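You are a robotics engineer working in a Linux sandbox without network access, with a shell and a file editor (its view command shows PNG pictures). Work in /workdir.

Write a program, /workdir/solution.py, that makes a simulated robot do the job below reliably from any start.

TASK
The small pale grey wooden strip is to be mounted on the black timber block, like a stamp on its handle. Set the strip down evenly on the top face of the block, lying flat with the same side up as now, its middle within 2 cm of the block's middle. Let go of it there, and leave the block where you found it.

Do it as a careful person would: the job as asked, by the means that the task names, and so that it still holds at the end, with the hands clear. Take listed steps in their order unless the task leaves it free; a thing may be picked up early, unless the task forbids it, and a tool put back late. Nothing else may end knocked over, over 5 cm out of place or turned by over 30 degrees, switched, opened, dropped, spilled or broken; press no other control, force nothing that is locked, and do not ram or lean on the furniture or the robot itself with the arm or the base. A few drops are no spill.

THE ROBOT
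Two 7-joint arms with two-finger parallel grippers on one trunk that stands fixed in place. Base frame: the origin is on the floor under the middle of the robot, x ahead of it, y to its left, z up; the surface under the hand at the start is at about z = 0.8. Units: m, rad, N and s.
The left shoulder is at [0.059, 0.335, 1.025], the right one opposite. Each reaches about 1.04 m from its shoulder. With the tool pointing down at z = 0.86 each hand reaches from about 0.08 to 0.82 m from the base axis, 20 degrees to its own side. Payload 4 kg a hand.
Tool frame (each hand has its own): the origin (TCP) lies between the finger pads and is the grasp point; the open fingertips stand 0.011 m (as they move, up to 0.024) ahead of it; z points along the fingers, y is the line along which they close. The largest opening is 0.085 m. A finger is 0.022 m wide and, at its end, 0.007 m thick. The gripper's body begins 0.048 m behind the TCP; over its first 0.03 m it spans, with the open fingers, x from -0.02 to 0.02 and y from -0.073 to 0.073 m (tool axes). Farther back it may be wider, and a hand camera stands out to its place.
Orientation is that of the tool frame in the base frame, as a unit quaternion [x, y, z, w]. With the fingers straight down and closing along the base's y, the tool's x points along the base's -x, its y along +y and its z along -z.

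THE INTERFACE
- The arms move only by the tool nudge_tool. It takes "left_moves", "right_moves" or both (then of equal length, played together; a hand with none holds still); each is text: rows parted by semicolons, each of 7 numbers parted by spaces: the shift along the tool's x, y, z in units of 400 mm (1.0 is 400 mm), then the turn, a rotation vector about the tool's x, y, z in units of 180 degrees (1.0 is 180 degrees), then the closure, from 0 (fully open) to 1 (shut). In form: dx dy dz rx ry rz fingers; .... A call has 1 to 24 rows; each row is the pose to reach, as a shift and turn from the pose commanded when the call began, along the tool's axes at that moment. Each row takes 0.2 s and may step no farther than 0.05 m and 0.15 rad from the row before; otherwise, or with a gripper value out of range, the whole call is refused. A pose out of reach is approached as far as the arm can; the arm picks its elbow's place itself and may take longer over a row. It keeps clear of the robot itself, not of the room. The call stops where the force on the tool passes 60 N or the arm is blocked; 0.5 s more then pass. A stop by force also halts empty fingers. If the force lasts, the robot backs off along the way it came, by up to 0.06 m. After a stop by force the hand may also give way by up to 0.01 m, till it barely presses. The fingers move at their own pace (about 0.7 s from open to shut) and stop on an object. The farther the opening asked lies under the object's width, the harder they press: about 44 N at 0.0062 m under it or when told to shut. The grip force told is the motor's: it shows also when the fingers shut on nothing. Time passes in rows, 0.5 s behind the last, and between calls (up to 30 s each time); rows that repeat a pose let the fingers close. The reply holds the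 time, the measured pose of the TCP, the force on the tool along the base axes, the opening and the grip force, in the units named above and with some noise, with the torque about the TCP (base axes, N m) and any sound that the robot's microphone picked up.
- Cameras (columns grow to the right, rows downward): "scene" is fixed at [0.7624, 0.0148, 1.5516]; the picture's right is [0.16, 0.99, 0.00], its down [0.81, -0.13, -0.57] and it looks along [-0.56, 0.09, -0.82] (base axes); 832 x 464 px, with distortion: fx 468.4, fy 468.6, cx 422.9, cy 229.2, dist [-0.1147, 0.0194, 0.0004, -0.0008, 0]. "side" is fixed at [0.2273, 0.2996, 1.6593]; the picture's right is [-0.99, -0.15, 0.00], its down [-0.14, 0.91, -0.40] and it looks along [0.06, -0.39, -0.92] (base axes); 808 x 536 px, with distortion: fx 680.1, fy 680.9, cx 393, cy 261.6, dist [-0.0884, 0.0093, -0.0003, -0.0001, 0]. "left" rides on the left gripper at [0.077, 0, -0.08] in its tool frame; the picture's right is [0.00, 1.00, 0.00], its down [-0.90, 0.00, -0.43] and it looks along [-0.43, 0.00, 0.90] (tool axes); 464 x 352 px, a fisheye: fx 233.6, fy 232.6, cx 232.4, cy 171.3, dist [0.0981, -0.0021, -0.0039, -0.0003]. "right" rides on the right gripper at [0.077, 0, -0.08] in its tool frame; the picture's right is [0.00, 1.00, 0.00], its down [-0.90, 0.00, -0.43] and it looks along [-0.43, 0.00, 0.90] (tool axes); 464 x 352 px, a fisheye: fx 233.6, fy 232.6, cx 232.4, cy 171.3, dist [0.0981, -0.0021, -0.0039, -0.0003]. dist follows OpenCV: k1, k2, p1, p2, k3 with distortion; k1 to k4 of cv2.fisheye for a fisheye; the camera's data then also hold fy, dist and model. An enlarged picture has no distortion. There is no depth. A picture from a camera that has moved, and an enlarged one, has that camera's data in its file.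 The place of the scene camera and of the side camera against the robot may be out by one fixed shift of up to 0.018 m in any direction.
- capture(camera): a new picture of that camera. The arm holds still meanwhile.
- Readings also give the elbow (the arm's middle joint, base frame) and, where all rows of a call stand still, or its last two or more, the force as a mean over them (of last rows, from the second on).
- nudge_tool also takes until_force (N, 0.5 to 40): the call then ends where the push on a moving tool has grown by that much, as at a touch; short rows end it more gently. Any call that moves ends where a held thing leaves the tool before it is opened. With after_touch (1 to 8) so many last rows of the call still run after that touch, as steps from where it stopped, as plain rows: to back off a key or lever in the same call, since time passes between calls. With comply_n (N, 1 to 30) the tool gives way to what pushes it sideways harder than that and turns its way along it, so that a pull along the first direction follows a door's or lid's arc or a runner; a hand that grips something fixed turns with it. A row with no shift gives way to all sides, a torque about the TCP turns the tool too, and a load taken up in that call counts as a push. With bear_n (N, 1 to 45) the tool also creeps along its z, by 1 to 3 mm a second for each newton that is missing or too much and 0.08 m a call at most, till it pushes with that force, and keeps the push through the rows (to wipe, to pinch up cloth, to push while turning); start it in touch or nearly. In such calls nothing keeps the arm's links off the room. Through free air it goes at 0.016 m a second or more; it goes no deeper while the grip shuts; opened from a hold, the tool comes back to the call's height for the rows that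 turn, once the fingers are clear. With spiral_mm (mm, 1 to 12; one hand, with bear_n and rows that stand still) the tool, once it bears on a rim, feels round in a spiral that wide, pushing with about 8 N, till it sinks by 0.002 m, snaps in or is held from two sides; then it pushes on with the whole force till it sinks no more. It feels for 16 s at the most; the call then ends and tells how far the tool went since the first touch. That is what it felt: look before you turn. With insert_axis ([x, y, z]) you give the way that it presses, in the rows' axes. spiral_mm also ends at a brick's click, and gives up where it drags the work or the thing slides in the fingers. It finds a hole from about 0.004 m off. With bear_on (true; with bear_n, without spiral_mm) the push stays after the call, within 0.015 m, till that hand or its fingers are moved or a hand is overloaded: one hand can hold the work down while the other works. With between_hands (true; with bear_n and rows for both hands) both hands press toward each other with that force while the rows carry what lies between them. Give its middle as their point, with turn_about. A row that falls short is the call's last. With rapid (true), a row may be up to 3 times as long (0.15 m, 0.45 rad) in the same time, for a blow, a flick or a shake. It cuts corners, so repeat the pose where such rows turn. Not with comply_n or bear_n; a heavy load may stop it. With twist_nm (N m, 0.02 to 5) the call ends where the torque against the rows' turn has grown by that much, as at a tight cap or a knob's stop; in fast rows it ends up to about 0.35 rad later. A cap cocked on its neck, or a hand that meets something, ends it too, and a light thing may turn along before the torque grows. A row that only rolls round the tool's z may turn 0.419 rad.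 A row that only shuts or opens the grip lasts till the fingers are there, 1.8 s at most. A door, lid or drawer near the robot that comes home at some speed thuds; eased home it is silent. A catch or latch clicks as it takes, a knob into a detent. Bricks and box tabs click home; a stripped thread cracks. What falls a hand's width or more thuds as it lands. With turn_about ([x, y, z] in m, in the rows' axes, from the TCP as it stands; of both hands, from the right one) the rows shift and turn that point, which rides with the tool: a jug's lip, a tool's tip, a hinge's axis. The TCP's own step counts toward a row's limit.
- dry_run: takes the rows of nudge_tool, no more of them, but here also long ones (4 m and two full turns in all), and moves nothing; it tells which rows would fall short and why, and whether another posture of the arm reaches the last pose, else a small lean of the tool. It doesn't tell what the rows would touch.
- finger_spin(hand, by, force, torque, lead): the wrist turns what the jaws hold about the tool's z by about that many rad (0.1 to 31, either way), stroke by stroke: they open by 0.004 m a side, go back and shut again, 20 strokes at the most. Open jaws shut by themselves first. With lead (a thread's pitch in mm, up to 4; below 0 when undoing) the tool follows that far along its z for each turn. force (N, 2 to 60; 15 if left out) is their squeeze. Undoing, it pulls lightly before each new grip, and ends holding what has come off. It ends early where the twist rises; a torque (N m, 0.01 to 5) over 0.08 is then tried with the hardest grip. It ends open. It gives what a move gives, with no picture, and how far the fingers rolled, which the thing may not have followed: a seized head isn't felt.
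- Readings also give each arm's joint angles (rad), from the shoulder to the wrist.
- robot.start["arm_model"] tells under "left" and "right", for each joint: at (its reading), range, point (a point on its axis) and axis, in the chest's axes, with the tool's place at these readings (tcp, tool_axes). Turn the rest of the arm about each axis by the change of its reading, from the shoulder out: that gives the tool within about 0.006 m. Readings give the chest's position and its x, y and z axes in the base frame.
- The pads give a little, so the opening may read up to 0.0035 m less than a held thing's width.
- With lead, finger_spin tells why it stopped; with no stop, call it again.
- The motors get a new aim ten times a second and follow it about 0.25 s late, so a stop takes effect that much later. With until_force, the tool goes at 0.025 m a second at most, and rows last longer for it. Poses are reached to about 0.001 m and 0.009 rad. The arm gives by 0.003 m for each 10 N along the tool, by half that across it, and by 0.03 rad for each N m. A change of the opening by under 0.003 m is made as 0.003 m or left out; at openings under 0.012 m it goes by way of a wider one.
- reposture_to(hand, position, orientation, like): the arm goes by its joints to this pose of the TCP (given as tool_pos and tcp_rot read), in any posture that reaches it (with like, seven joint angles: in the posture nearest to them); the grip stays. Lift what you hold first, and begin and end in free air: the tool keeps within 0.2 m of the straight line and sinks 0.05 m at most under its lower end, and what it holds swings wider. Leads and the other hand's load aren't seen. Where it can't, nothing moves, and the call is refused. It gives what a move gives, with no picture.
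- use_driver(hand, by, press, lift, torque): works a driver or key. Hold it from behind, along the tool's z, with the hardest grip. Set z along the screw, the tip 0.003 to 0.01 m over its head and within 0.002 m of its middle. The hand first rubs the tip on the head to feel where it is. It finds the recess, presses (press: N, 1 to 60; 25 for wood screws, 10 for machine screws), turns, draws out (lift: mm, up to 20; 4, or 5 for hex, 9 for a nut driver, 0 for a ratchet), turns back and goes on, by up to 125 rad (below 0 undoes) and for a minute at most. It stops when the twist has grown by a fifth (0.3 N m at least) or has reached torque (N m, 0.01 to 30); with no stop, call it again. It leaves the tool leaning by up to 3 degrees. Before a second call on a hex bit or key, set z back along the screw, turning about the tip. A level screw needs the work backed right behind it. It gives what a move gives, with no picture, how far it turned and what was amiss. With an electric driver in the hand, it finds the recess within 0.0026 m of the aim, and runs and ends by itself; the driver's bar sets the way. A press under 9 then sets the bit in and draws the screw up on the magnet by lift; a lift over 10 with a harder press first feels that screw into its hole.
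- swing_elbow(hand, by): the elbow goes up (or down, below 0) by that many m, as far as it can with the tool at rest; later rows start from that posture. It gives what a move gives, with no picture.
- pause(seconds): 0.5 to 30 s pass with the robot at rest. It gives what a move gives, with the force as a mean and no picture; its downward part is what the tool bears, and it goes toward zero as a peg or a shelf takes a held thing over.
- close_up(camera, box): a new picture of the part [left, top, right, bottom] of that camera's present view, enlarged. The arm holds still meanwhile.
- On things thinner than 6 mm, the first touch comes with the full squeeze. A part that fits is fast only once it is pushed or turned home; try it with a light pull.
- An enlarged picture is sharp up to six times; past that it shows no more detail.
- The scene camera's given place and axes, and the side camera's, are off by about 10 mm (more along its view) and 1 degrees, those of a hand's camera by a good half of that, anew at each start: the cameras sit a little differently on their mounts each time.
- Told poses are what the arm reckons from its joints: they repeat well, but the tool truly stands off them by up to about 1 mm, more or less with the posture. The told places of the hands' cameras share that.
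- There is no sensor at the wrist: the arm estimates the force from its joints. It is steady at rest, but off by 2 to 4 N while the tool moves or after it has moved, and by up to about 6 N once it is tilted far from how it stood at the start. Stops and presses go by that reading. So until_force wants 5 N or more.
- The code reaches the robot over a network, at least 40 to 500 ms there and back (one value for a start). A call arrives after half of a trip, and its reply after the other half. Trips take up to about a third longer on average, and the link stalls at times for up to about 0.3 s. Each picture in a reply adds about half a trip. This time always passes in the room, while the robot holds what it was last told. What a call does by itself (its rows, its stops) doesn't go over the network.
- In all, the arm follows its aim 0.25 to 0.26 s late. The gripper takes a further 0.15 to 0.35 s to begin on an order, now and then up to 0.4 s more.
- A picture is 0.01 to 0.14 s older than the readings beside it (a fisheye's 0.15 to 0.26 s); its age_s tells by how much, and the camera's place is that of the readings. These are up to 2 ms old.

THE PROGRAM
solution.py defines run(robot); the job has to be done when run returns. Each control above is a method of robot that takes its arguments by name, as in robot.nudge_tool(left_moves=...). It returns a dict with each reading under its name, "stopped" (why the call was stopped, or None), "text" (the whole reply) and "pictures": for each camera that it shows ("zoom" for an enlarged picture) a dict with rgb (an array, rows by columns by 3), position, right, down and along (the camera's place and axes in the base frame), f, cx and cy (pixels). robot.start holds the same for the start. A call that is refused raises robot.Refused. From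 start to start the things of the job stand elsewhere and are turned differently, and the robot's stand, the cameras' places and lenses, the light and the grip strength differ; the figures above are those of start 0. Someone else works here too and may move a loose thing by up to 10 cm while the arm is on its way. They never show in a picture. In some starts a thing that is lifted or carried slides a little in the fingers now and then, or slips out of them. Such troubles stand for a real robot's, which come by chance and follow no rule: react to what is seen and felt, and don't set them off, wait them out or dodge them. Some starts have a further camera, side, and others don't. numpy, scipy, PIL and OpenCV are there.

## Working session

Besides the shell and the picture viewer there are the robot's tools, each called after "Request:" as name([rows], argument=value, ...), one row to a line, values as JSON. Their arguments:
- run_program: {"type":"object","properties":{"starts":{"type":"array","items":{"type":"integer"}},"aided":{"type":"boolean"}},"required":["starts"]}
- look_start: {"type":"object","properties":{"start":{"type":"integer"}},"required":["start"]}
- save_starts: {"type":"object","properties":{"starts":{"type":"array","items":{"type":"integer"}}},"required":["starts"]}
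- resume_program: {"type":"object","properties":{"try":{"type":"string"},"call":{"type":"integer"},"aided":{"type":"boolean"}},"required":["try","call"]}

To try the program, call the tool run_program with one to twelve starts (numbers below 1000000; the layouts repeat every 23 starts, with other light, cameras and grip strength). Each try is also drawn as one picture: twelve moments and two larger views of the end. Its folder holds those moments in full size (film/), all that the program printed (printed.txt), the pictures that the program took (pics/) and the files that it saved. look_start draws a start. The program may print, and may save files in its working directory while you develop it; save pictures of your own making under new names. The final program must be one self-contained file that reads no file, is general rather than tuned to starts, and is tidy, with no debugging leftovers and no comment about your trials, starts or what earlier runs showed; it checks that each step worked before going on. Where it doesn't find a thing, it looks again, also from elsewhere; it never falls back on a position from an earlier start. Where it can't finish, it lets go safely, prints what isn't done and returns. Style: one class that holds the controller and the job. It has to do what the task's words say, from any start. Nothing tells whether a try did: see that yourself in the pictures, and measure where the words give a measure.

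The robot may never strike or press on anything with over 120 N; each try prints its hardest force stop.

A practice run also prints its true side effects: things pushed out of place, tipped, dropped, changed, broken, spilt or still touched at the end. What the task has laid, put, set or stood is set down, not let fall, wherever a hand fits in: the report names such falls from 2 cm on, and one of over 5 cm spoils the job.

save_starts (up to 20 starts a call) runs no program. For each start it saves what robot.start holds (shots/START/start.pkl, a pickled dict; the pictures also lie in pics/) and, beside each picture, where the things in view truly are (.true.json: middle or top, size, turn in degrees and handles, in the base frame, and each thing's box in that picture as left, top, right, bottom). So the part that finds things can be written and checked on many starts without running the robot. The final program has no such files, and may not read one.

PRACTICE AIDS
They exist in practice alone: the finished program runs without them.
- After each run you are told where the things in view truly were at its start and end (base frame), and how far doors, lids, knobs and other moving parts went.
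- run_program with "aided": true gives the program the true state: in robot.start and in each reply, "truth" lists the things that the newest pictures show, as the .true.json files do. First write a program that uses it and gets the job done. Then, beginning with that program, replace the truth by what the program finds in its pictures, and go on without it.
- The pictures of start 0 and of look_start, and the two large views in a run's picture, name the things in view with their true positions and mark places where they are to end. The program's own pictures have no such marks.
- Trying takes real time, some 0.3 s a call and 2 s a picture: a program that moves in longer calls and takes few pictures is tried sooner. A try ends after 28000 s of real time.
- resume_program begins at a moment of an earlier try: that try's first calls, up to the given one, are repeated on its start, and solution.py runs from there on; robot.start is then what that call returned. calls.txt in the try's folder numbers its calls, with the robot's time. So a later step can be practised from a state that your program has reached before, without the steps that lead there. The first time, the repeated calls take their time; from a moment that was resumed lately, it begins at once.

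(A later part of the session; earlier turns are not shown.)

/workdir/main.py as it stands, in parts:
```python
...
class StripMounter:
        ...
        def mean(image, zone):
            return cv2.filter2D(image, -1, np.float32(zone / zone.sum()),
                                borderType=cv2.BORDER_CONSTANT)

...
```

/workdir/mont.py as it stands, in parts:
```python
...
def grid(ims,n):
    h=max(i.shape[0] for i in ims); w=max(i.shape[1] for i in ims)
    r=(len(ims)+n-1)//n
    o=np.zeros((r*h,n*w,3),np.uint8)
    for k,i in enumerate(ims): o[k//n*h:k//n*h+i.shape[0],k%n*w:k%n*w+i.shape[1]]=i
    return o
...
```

```bash
cd /workdir && sed -n 300,535p solution.py
```

```text
        for part, side in itertools.product((pad, inner_link, outer_link, body), (-1, 1)):
            corners = np.array([(sign * x, side * y, z) for x, y, z in part for sign in (-1, 1)])
            pixels = np.round(self.project(view, tcp + corners @ axes.T))
            cv2.fillConvexPoly(mask, cv2.convexHull(pixels.astype(np.int32)), 0)
        return cv2.erode(mask, np.ones((7, 7), np.uint8))

    def camera(self, view, mount=None):
        mount = self.mount if mount is None else mount
        return (view["position"] + view["axes"] @ mount[:3],
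                view["axes"] @ Rotation.from_rotvec(mount[3:]).as_matrix())

    def project(self, view, points):
        """Pixels of points in the fisheye picture."""
        position, axes = self.camera(view)
        rays = (points - position) @ axes
        radius = np.hypot(rays[..., 0], rays[..., 1]) + 1e-9
        angle = np.minimum(np.arctan2(radius, rays[..., 2]), 1.5)
        scale = angle * np.polyval([*view["dist"][3::-1], 1], angle ** 2) / radius
        pixels = rays[..., :2] * scale[..., None] * [view["f"], view["fy"]]
        return (pixels + [view["cx"], view["cy"]]).astype(np.float32)

    def rectify(self, view, image, points, slant=2.0):
        """An image's values at a grid of points, and which of the points are well seen."""
        pixels = self.project(view, points)
        values = cv2.remap(image, pixels, None, cv2.INTER_LINEAR, borderMode=cv2.BORDER_REPLICATE)
        rays = self.camera(view)[0] - points
        steep = np.hypot(rays[..., 0], rays[..., 1]) < slant * rays[..., 2]
        return values, steep & (cv2.remap(view["free"], pixels, None, cv2.INTER_NEAREST) > 0)

    def match_bench(self, views, search):
        """For pairs of views, the rays (in camera axes) to the same patches of the bench."""
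        spacing, half = 0.0015, 14
        points = self.plane(*WORK_AREA, spacing, BENCH)
        maps = []
        for view in views:
            tone, seen = self.rectify(view, view["tone"], points, slant=1.25)
            grain = self.blur(tone[..., 0], 1.2) - self.blur(tone[..., 0], 5)
            whole = cv2.erode(seen.astype(np.uint8), np.ones((2 * half + 1,) * 2, np.uint8))
            maps.append((view, grain, whole))

        def vertex(left, middle, right):
            return (left - right) / (2 * (left - 2 * middle + right) - 1e-9)

        def rays(view, targets):
            position, axes = self.camera(view)
            return view, (np.array(targets) - position) @ axes

        edge = half + search
        spots = list(itertools.product(*[range(edge, n - edge, 18) for n in points.shape[:2]]))
        matches = []
        for (view_a, a, whole_a), (view_b, b, whole_b) in itertools.combinations(maps, 2):
            in_a, in_b = [], []
            for i, j in spots:
                patch = a[i - half:i + half + 1, j - half:j + half + 1]
                if not (whole_a[i, j] and whole_b[i, j]) or patch.std() > 0.12:
                    continue
                score = cv2.matchTemplate(b[i - edge:i + edge + 1, j - edge:j + edge + 1], patch,
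                                          cv2.TM_CCOEFF_NORMED)
                m, n = np.unravel_index(score.argmax(), score.shape)
                if score[m, n] > 0.55 and min(m, n) > 0 and max(m, n) < 2 * search:
                    shift = [m - search + vertex(*score[m - 1:m + 2, n]),
                             n - search + vertex(*score[m, n - 1:n + 2]), 0]
                    in_a.append(points[i, j])
                    in_b.append(points[i, j] + spacing * np.array(shift))
            if in_a:
                matches.append((rays(view_a, in_a), rays(view_b, in_b)))
        return matches

    def calibrate(self, views):
        """Find the camera mount at which the bench's grain agrees between the views."""
        def landing(view, rays, mount):
            position, axes = self.camera(view, mount)
            rays = rays @ axes.T
            return position[:2] + rays[:, :2] * (BENCH - position[2]) / rays[:, 2:]

        def misses(mount, matches):
            prior = mount * np.repeat([0.06, 0.025], 3)
            return np.concatenate([(landing(*a, mount) - landing(*b, mount)).ravel()
                                   for a, b in matches] + [prior])

        for search in (24, 5):
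            matches = self.match_bench(views, search)
            for tolerance in (0.004, 0.0007):
                self.mount = least_squares(misses, self.mount, args=(matches,), loss="cauchy",
                                           f_scale=tolerance, x_scale=0.01).x
        return (abs(misses(self.mount, matches)) < 0.001).sum() > 120

    def find_frame(self, view):
        """The corner where the bench's edge meets the frame's post, dark against the room."""
        corners = self.plane((0.5, -0.25), (0.2, 0.17), 0.003, BENCH)
        light = self.blur(view["tone"][..., 0], 0.7)

        def contrast(along, brighter):
            steps = []
            for distance in np.linspace(0.01, 0.12, 12):
                edge = corners + distance * np.array(along)
                steps.append(self.rectify(view, light, edge + brighter)[0]
                             - self.rectify(view, light, edge - brighter)[0])
            return np.minimum(steps, 0.7).mean(0)

        bench_edge = contrast((-1, 0, 0), (0, -0.004, 0))
        post = contrast((0, 0, 1), (-0.004, 0, 0))
        best = np.unravel_index((bench_edge + post).argmax(), post.shape)
        return corners[best][:2] - 0.004 if min(bench_edge[best], post[best]) > 0.15 else None

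    # ------------------------------------------------------------------ finding strip and block

    def evidence(self, view, points, thing):
        """How much each point looks like the thing, and how much that counts.

        The strip is paler than its surroundings. The block is about as dark as the brownish
        bench, but bluer; whatever is bright may lie over it.
        """
        tone, seen = self.rectify(view, view["tone"], points)
        light, blue, pale = np.moveaxis(tone, -1, 0)
        if thing is STRIP:
            return self.ramp(pale, 0.3, 0.7) * self.ramp(abs(blue - 0.03), 0.3, 0.15), 1.0 * seen
        return (self.ramp(blue, 0.02, 0.08) * self.ramp(blue, 0.35, 0.25),
                seen * self.ramp(light, 0.7, 0.45))

    def candidates(self, views, thing, base, area, count):
        """The places in an area where a thing that stands at height base may be."""
        spacing = 0.002
        points = self.plane(*area, spacing, base + thing["height"])
        likes, weights = np.swapaxes([self.evidence(v, points, thing) for v in views], 0, 1)
        seen = np.minimum(weights.sum(0), 1).astype(np.float32)
        like = ((likes * weights).sum(0) / np.maximum(weights.sum(0), 1)).astype(np.float32)

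        def mean(image, zone):
            return cv2.filter2D(image, -1, np.float32(zone / zone.sum()),
                                borderType=cv2.BORDER_CONSTANT)

        stencil = self.plane((0, 0), thing["length"] / 2 + 0.025, spacing, 0)
        yaws, scores = np.radians(np.arange(0, 180, 5)), []
        for yaw in yaws:
            distance = self.outside(thing, (0, 0, yaw), stencil)
            face, ring = distance < -0.001, (distance > 0.004) & (distance < 0.018)
            scores.append(mean(like, face) / np.maximum(mean(seen, face), 0.8)
                          - mean(like - 0.3 * seen, ring))
        best, yaw = np.max(scores, 0), yaws[np.argmax(scores, 0)]
        best[points[..., 1] < self.frame[1] + 0.008] = -1
        places = []
        for _ in range(count):
            peak = np.unravel_index(best.argmax(), best.shape)
            places.append(np.r_[points[peak][:2], yaw[peak]])
            best[np.linalg.norm(points - points[peak], axis=-1) < 0.04] = -1
        return places

    def fit(self, views, thing, base, place):
        """Fit a thing's silhouette near a place.

        Gives the place, the base, "face" (how much of the top face looks like the thing) and
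        "match" (that, less how much does so just beyond its ends and sides).
        """
        top = base + thing["height"]
        points = self.plane(place[:2], thing["length"] / 2 + 0.04, 0.0015, top)
        near = self.outside(thing, place, points) < 0.035
        rays, like, weight = [], [], []
        for view in views:
            view_like, view_weight = self.evidence(view, points, thing)
            used = near & (view_weight > 0)
            eye = self.camera(view)[0]
            descent = (points[used] - eye) * thing["height"] / (eye[2] - top)
            rays.append(points[used] + np.linspace(0, 1, 5)[:, None, None] * descent)
            like.append(view_like[used])
            weight.append(view_weight[used])
        rays, like, weight = np.concatenate(rays, 1), np.concatenate(like), np.concatenate(weight)

        def cost(trial):
            # A side face may look like either the thing or the bench.
            cover = self.ramp(self.outside(thing, trial, rays), 0.0015, -0.0015)
            return weight @ (cover[0] * (1 - like) - cover.max(0) * like)

        simplex = place + np.eye(4, 3, -1) * [0.004, 0.004, 0.06]
        place = minimize(cost, place, method="Nelder-Mead",
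                         options=dict(initial_simplex=simplex, xatol=0.001, fatol=np.inf)).x

        def share(zone, unseen):
            return ((weight * zone) @ like + 10 * unseen) / (weight @ zone + 10)

        distance = self.outside(thing, place, rays)
        along, across = self.local(place, rays[0])
        ring = (distance.min(0) > 0.002) & (distance.min(0) < 0.012)
        ends = abs(across) < thing["width"] / 2
        zones = ends & (along > 0), ends & (along < 0), ~ends & (across > 0), ~ends & (across < 0)
        face = share(distance[0] < -0.001, 0)
        match = face - np.mean([share(ring & zone, 0.4) for zone in zones])
        return dict(place=place, base=base, face=face, match=match)

    def viewpoint(self, target, distance, turn):
        """A free hand pose from which the camera looks as straight down on a target as it can."""
        bearing = np.arctan2(target[1] - SHOULDER[1], target[0] - SHOULDER[0])
        heading, pitch, look = [a.ravel() for a in np.meshgrid(
            bearing + np.radians(np.arange(-150, 151, 15)), np.radians(np.arange(0, 56, 5)),
            np.radians([0, 5, 10, 15]))]
        poses = np.c_[np.zeros((len(look), 3)), heading, pitch, 0 * pitch]
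        axes = self.axes(poses)
        ray = axes[:, :, 2] * np.cos(look)[:, None] - axes[:, :, 0] * np.sin(look)[:, None]
        poses[:, :3] = target - distance * ray - axes @ CAMERA_IN_TOOL
        poses[:, 2] = np.maximum(poses[:, 2], BENCH + 0.14)
        slant = np.linalg.norm(ray - [0, 0, -1], axis=1)
        cost = (slant + 4 * np.maximum(slant - 0.27, 0) + 0.4 * abs(heading - bearing - turn)
                + 0.2 * pitch + 0.5 * abs(look - 0.17))
        cost[(self.clearance(poses) < 0.04) | ~self.reachable(poses)] = np.inf
        return poses[cost.argmin()] if np.isfinite(cost.min()) else None

    def look(self, xy, z, distance, turns=(0.0,)):
        """Pictures of a spot, one for each turn of the hand that can be reached."""
        views = []
        for turn in turns:
            pose = self.viewpoint(np.r_[xy[:2], z], distance, turn)
            if pose is not None:
                self.travel(pose)
                views.append(self.capture())
        return views

    def best_fit(self, views, thing, xy):
        """The best fit around a spot; the strip may lie on the bench or on the block."""
        area = xy[:2], thing["length"] / 2 + 0.06
        fits = [self.fit(views, thing, base, *self.candidates(views, thing, base, area, 1))
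                for base in ((BENCH, BLOCK_TOP) if thing is STRIP else (BENCH,))]
        return max(fits, key=lambda fit: fit["match"])

    def searches(self, near):
        """Sets of pictures to search in; each is taken only once the ones before have failed."""
        if near is None:
            yield self.overviews
        else:
            yield self.look(near, BENCH, 0.35)
            yield self.look(near, BENCH, 0.35, (-1.2, 1.2))
        for turn in (-0.5, 0.8):
            spots = itertools.product((0.32, 0.55), (0.28, 0.08, self.frame[1] + 0.12))
            yield [view for spot in spots for view in self.look(spot, BENCH, 0.35, (turn,))]

    def locate(self, thing, near=None):
        """Search for a thing, and confirm and measure it from close by."""
```

```bash
cd /workdir && cat > m2.py <<'E'
import sys,cv2
from mont import grid
rows=[]
n=int(sys.argv[1])
for a in sys.argv[2:]:
    run,ids=a.split(':')
    for i in ids.split(','):
        import glob
        f=glob.glob(f'runs/{run}/pics/{int(i):03d}_*.png')[0]
        im=cv2.resize(cv2.imread(f),(348,264))
        im=cv2.convertScaleAbs(im,alpha=1.5)
        cv2.putText(im,run[9:]+' '+i,(5,16),0,.55,(0,255,255),2); rows.append(im)
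cv2.imwrite('v/m.png',grid(rows,n))
E
python3 m2.py 5 032_start106:21,24,27,31,34 033_start113:26,29,32,36,39 033_start114:21,24,27,31,34 033_start121:21,24,27,31,35
```

```text
(no output)
```

View /workdir/v/m.png

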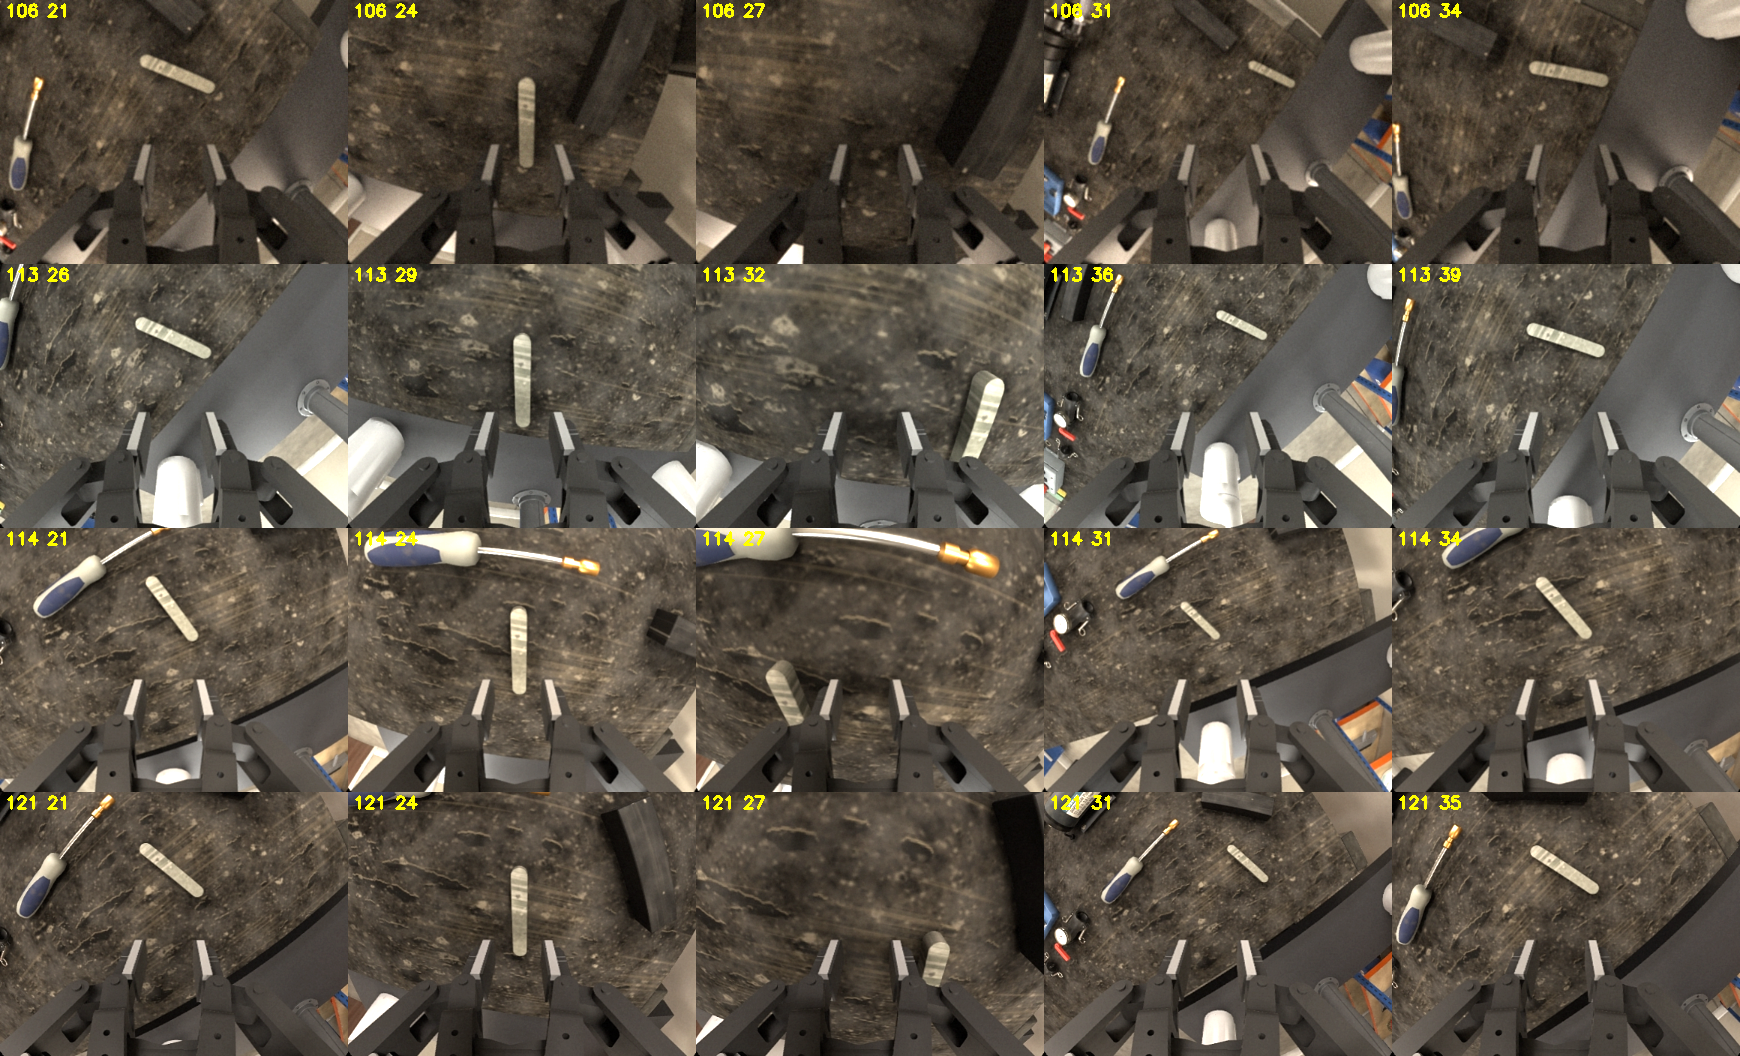

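```bash
cd /workdir && python3 m2.py 5 032_start109:24,27,33,37,40 033_start117:24,28,35,40,44 033_start122:24,30,33,39,43 033_start122:47,50,55,60,64
```

```text
(no output)
```

View /workdir/v/m.png

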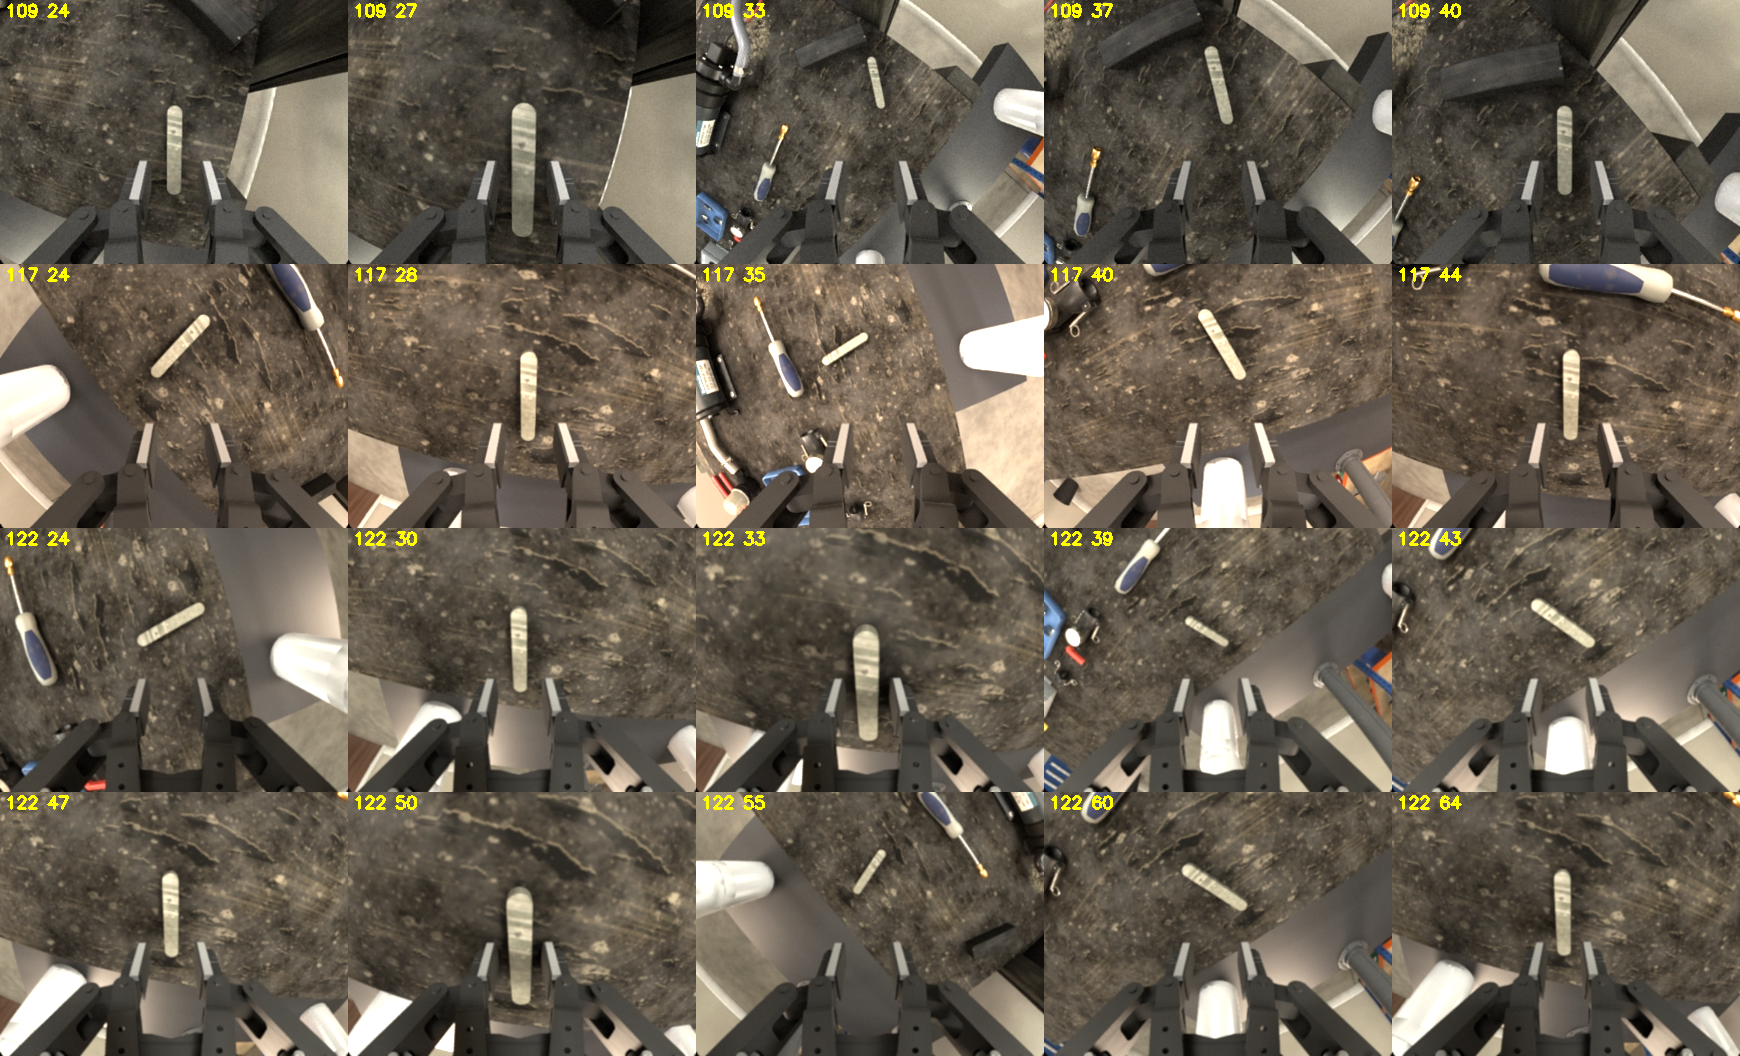

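View /workdir/runs/033_start122/film.png

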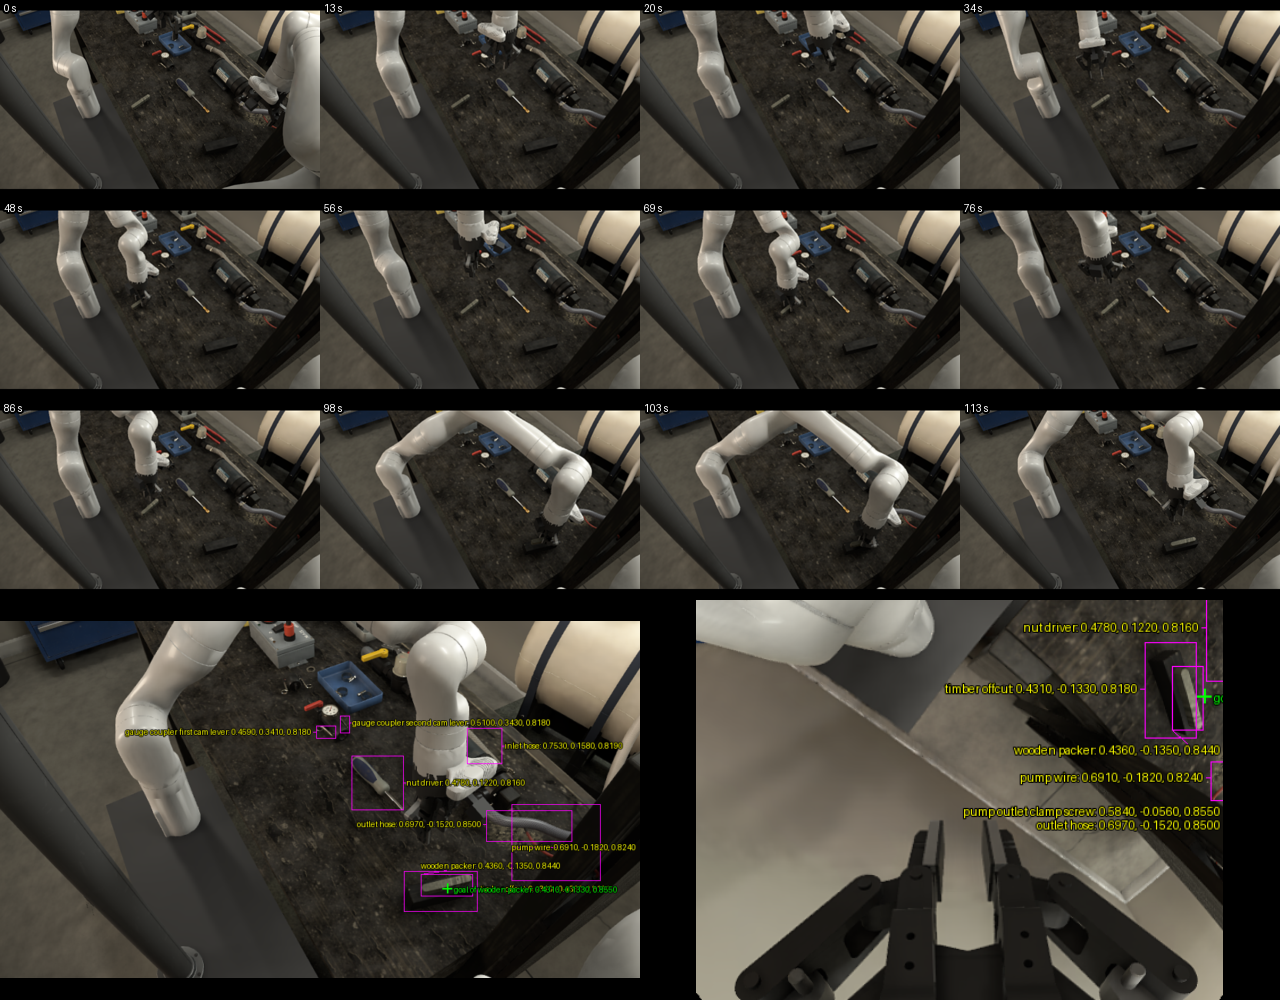

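```bash
cd /workdir && cat > m3.py <<'E'
import sys,cv2,glob,numpy as np
from mont import grid
def straight(f):
    im=cv2.imread(f); g=cv2.GaussianBlur(cv2.cvtColor(im,cv2.COLOR_BGR2GRAY),(0,0),3)
    _,m=cv2.threshold(g,0,255,cv2.THRESH_OTSU)
    m=cv2.morphologyEx(m,cv2.MORPH_OPEN,np.ones((9,9),np.uint8))
    n,l,st,c=cv2.connectedComponentsWithStats(m)
    h,w=g.shape
    k=l[h//2,w//2] or 1+np.argmin(np.linalg.norm(c[1:]-[w/2,h/2],axis=1))
    p=np.argwhere(l==k)[:,::-1].astype(float); mid=p.mean(0)
    u=np.linalg.svd(p-mid,full_matrices=False)[2][0]; L=np.ptp((p-mid)@u)
    v=np.array([-u[1],u[0]]); s=L/370
    X,Y=np.meshgrid(np.arange(-200,200),np.arange(-42,42))
    q=mid+s*(X[...,None]*u+Y[...,None]*v)
    o=cv2.remap(im,q.astype(np.float32),None,cv2.INTER_LINEAR).astype(float)
    gg=o.mean(2)[30:54]; prof=gg.mean(0); d=abs(np.diff(cv2.GaussianBlur(prof[None],(0,0),1.5)[0]))
    if d[45:200].sum()<d[200:355].sum(): o=o[::-1,::-1]
    m0=np.median(o[30:54,60:340])
    return np.clip((o/m0-0.55)*330,0,255).astype(np.uint8).copy()
ims=[]
for r in sorted(glob.glob('runs/03[23]_start*')):
    z=sorted(glob.glob(r+'/pics/*_zoom.png'))
    for f,t in ((z[0],'first'),(z[-1],'last')):
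        im=straight(f); cv2.putText(im,r[-3:]+' '+t,(2,11),0,.42,(0,255,255),1); ims.append(im)
cv2.imwrite('v/m.png',grid(ims,4))
E
python3 m3.py; cmp main.py solution.py && cmp solution.py runs/033_start123/solution.py && echo same
```

```text
same
```

View /workdir/v/m.png

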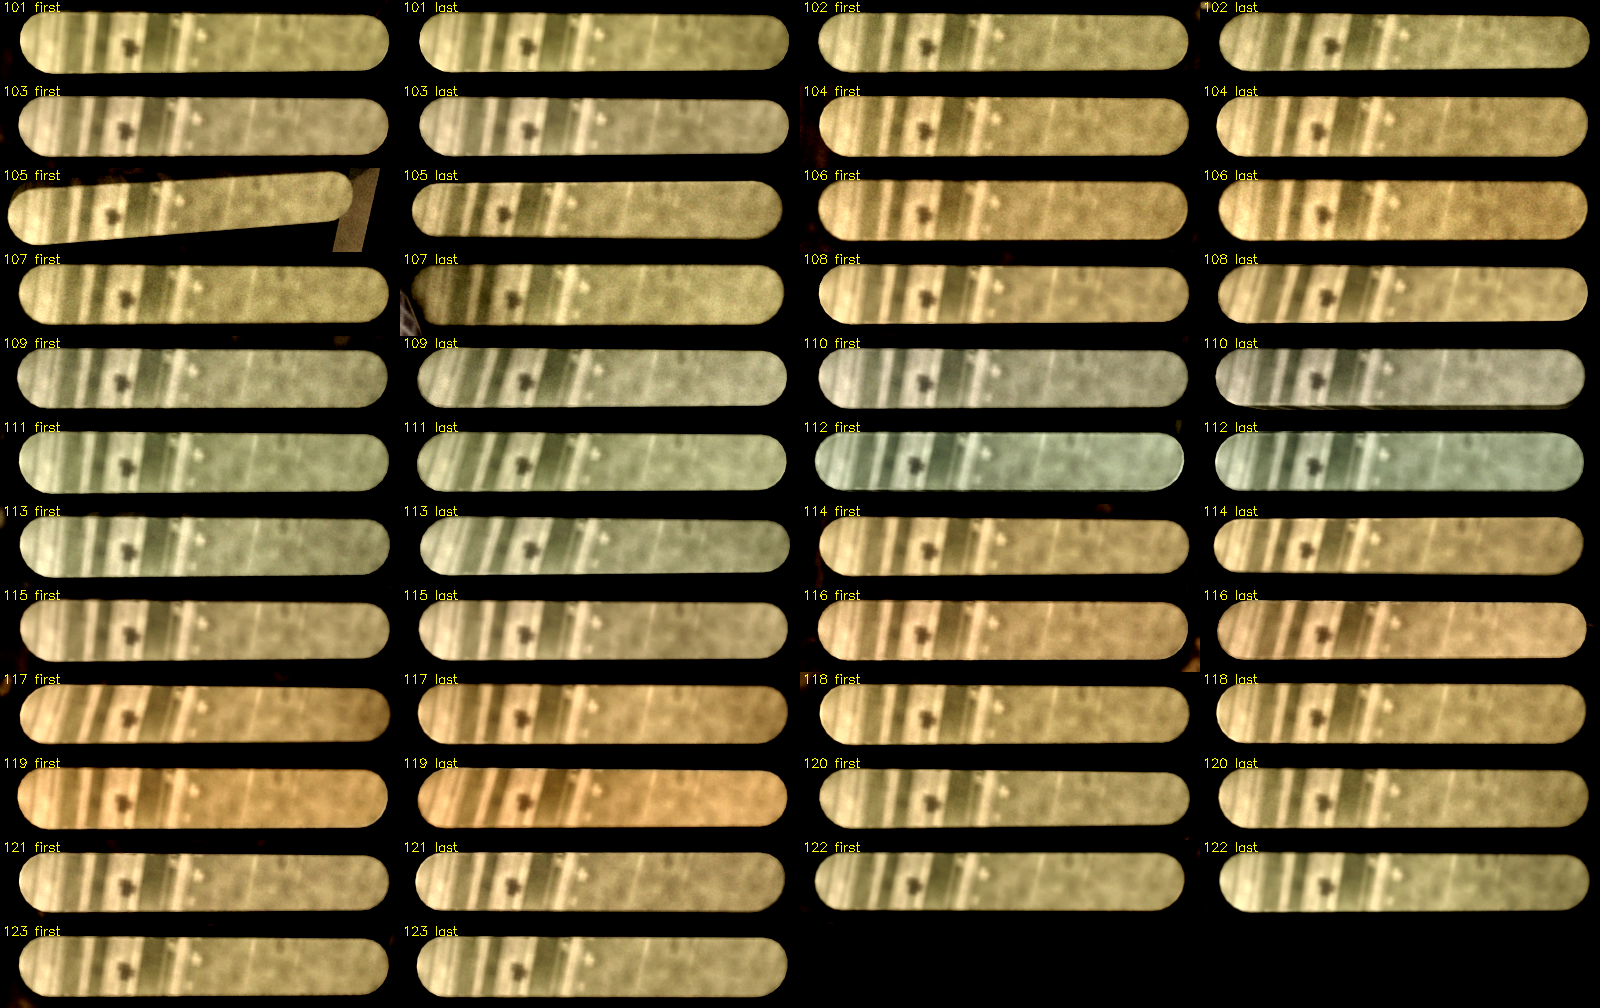

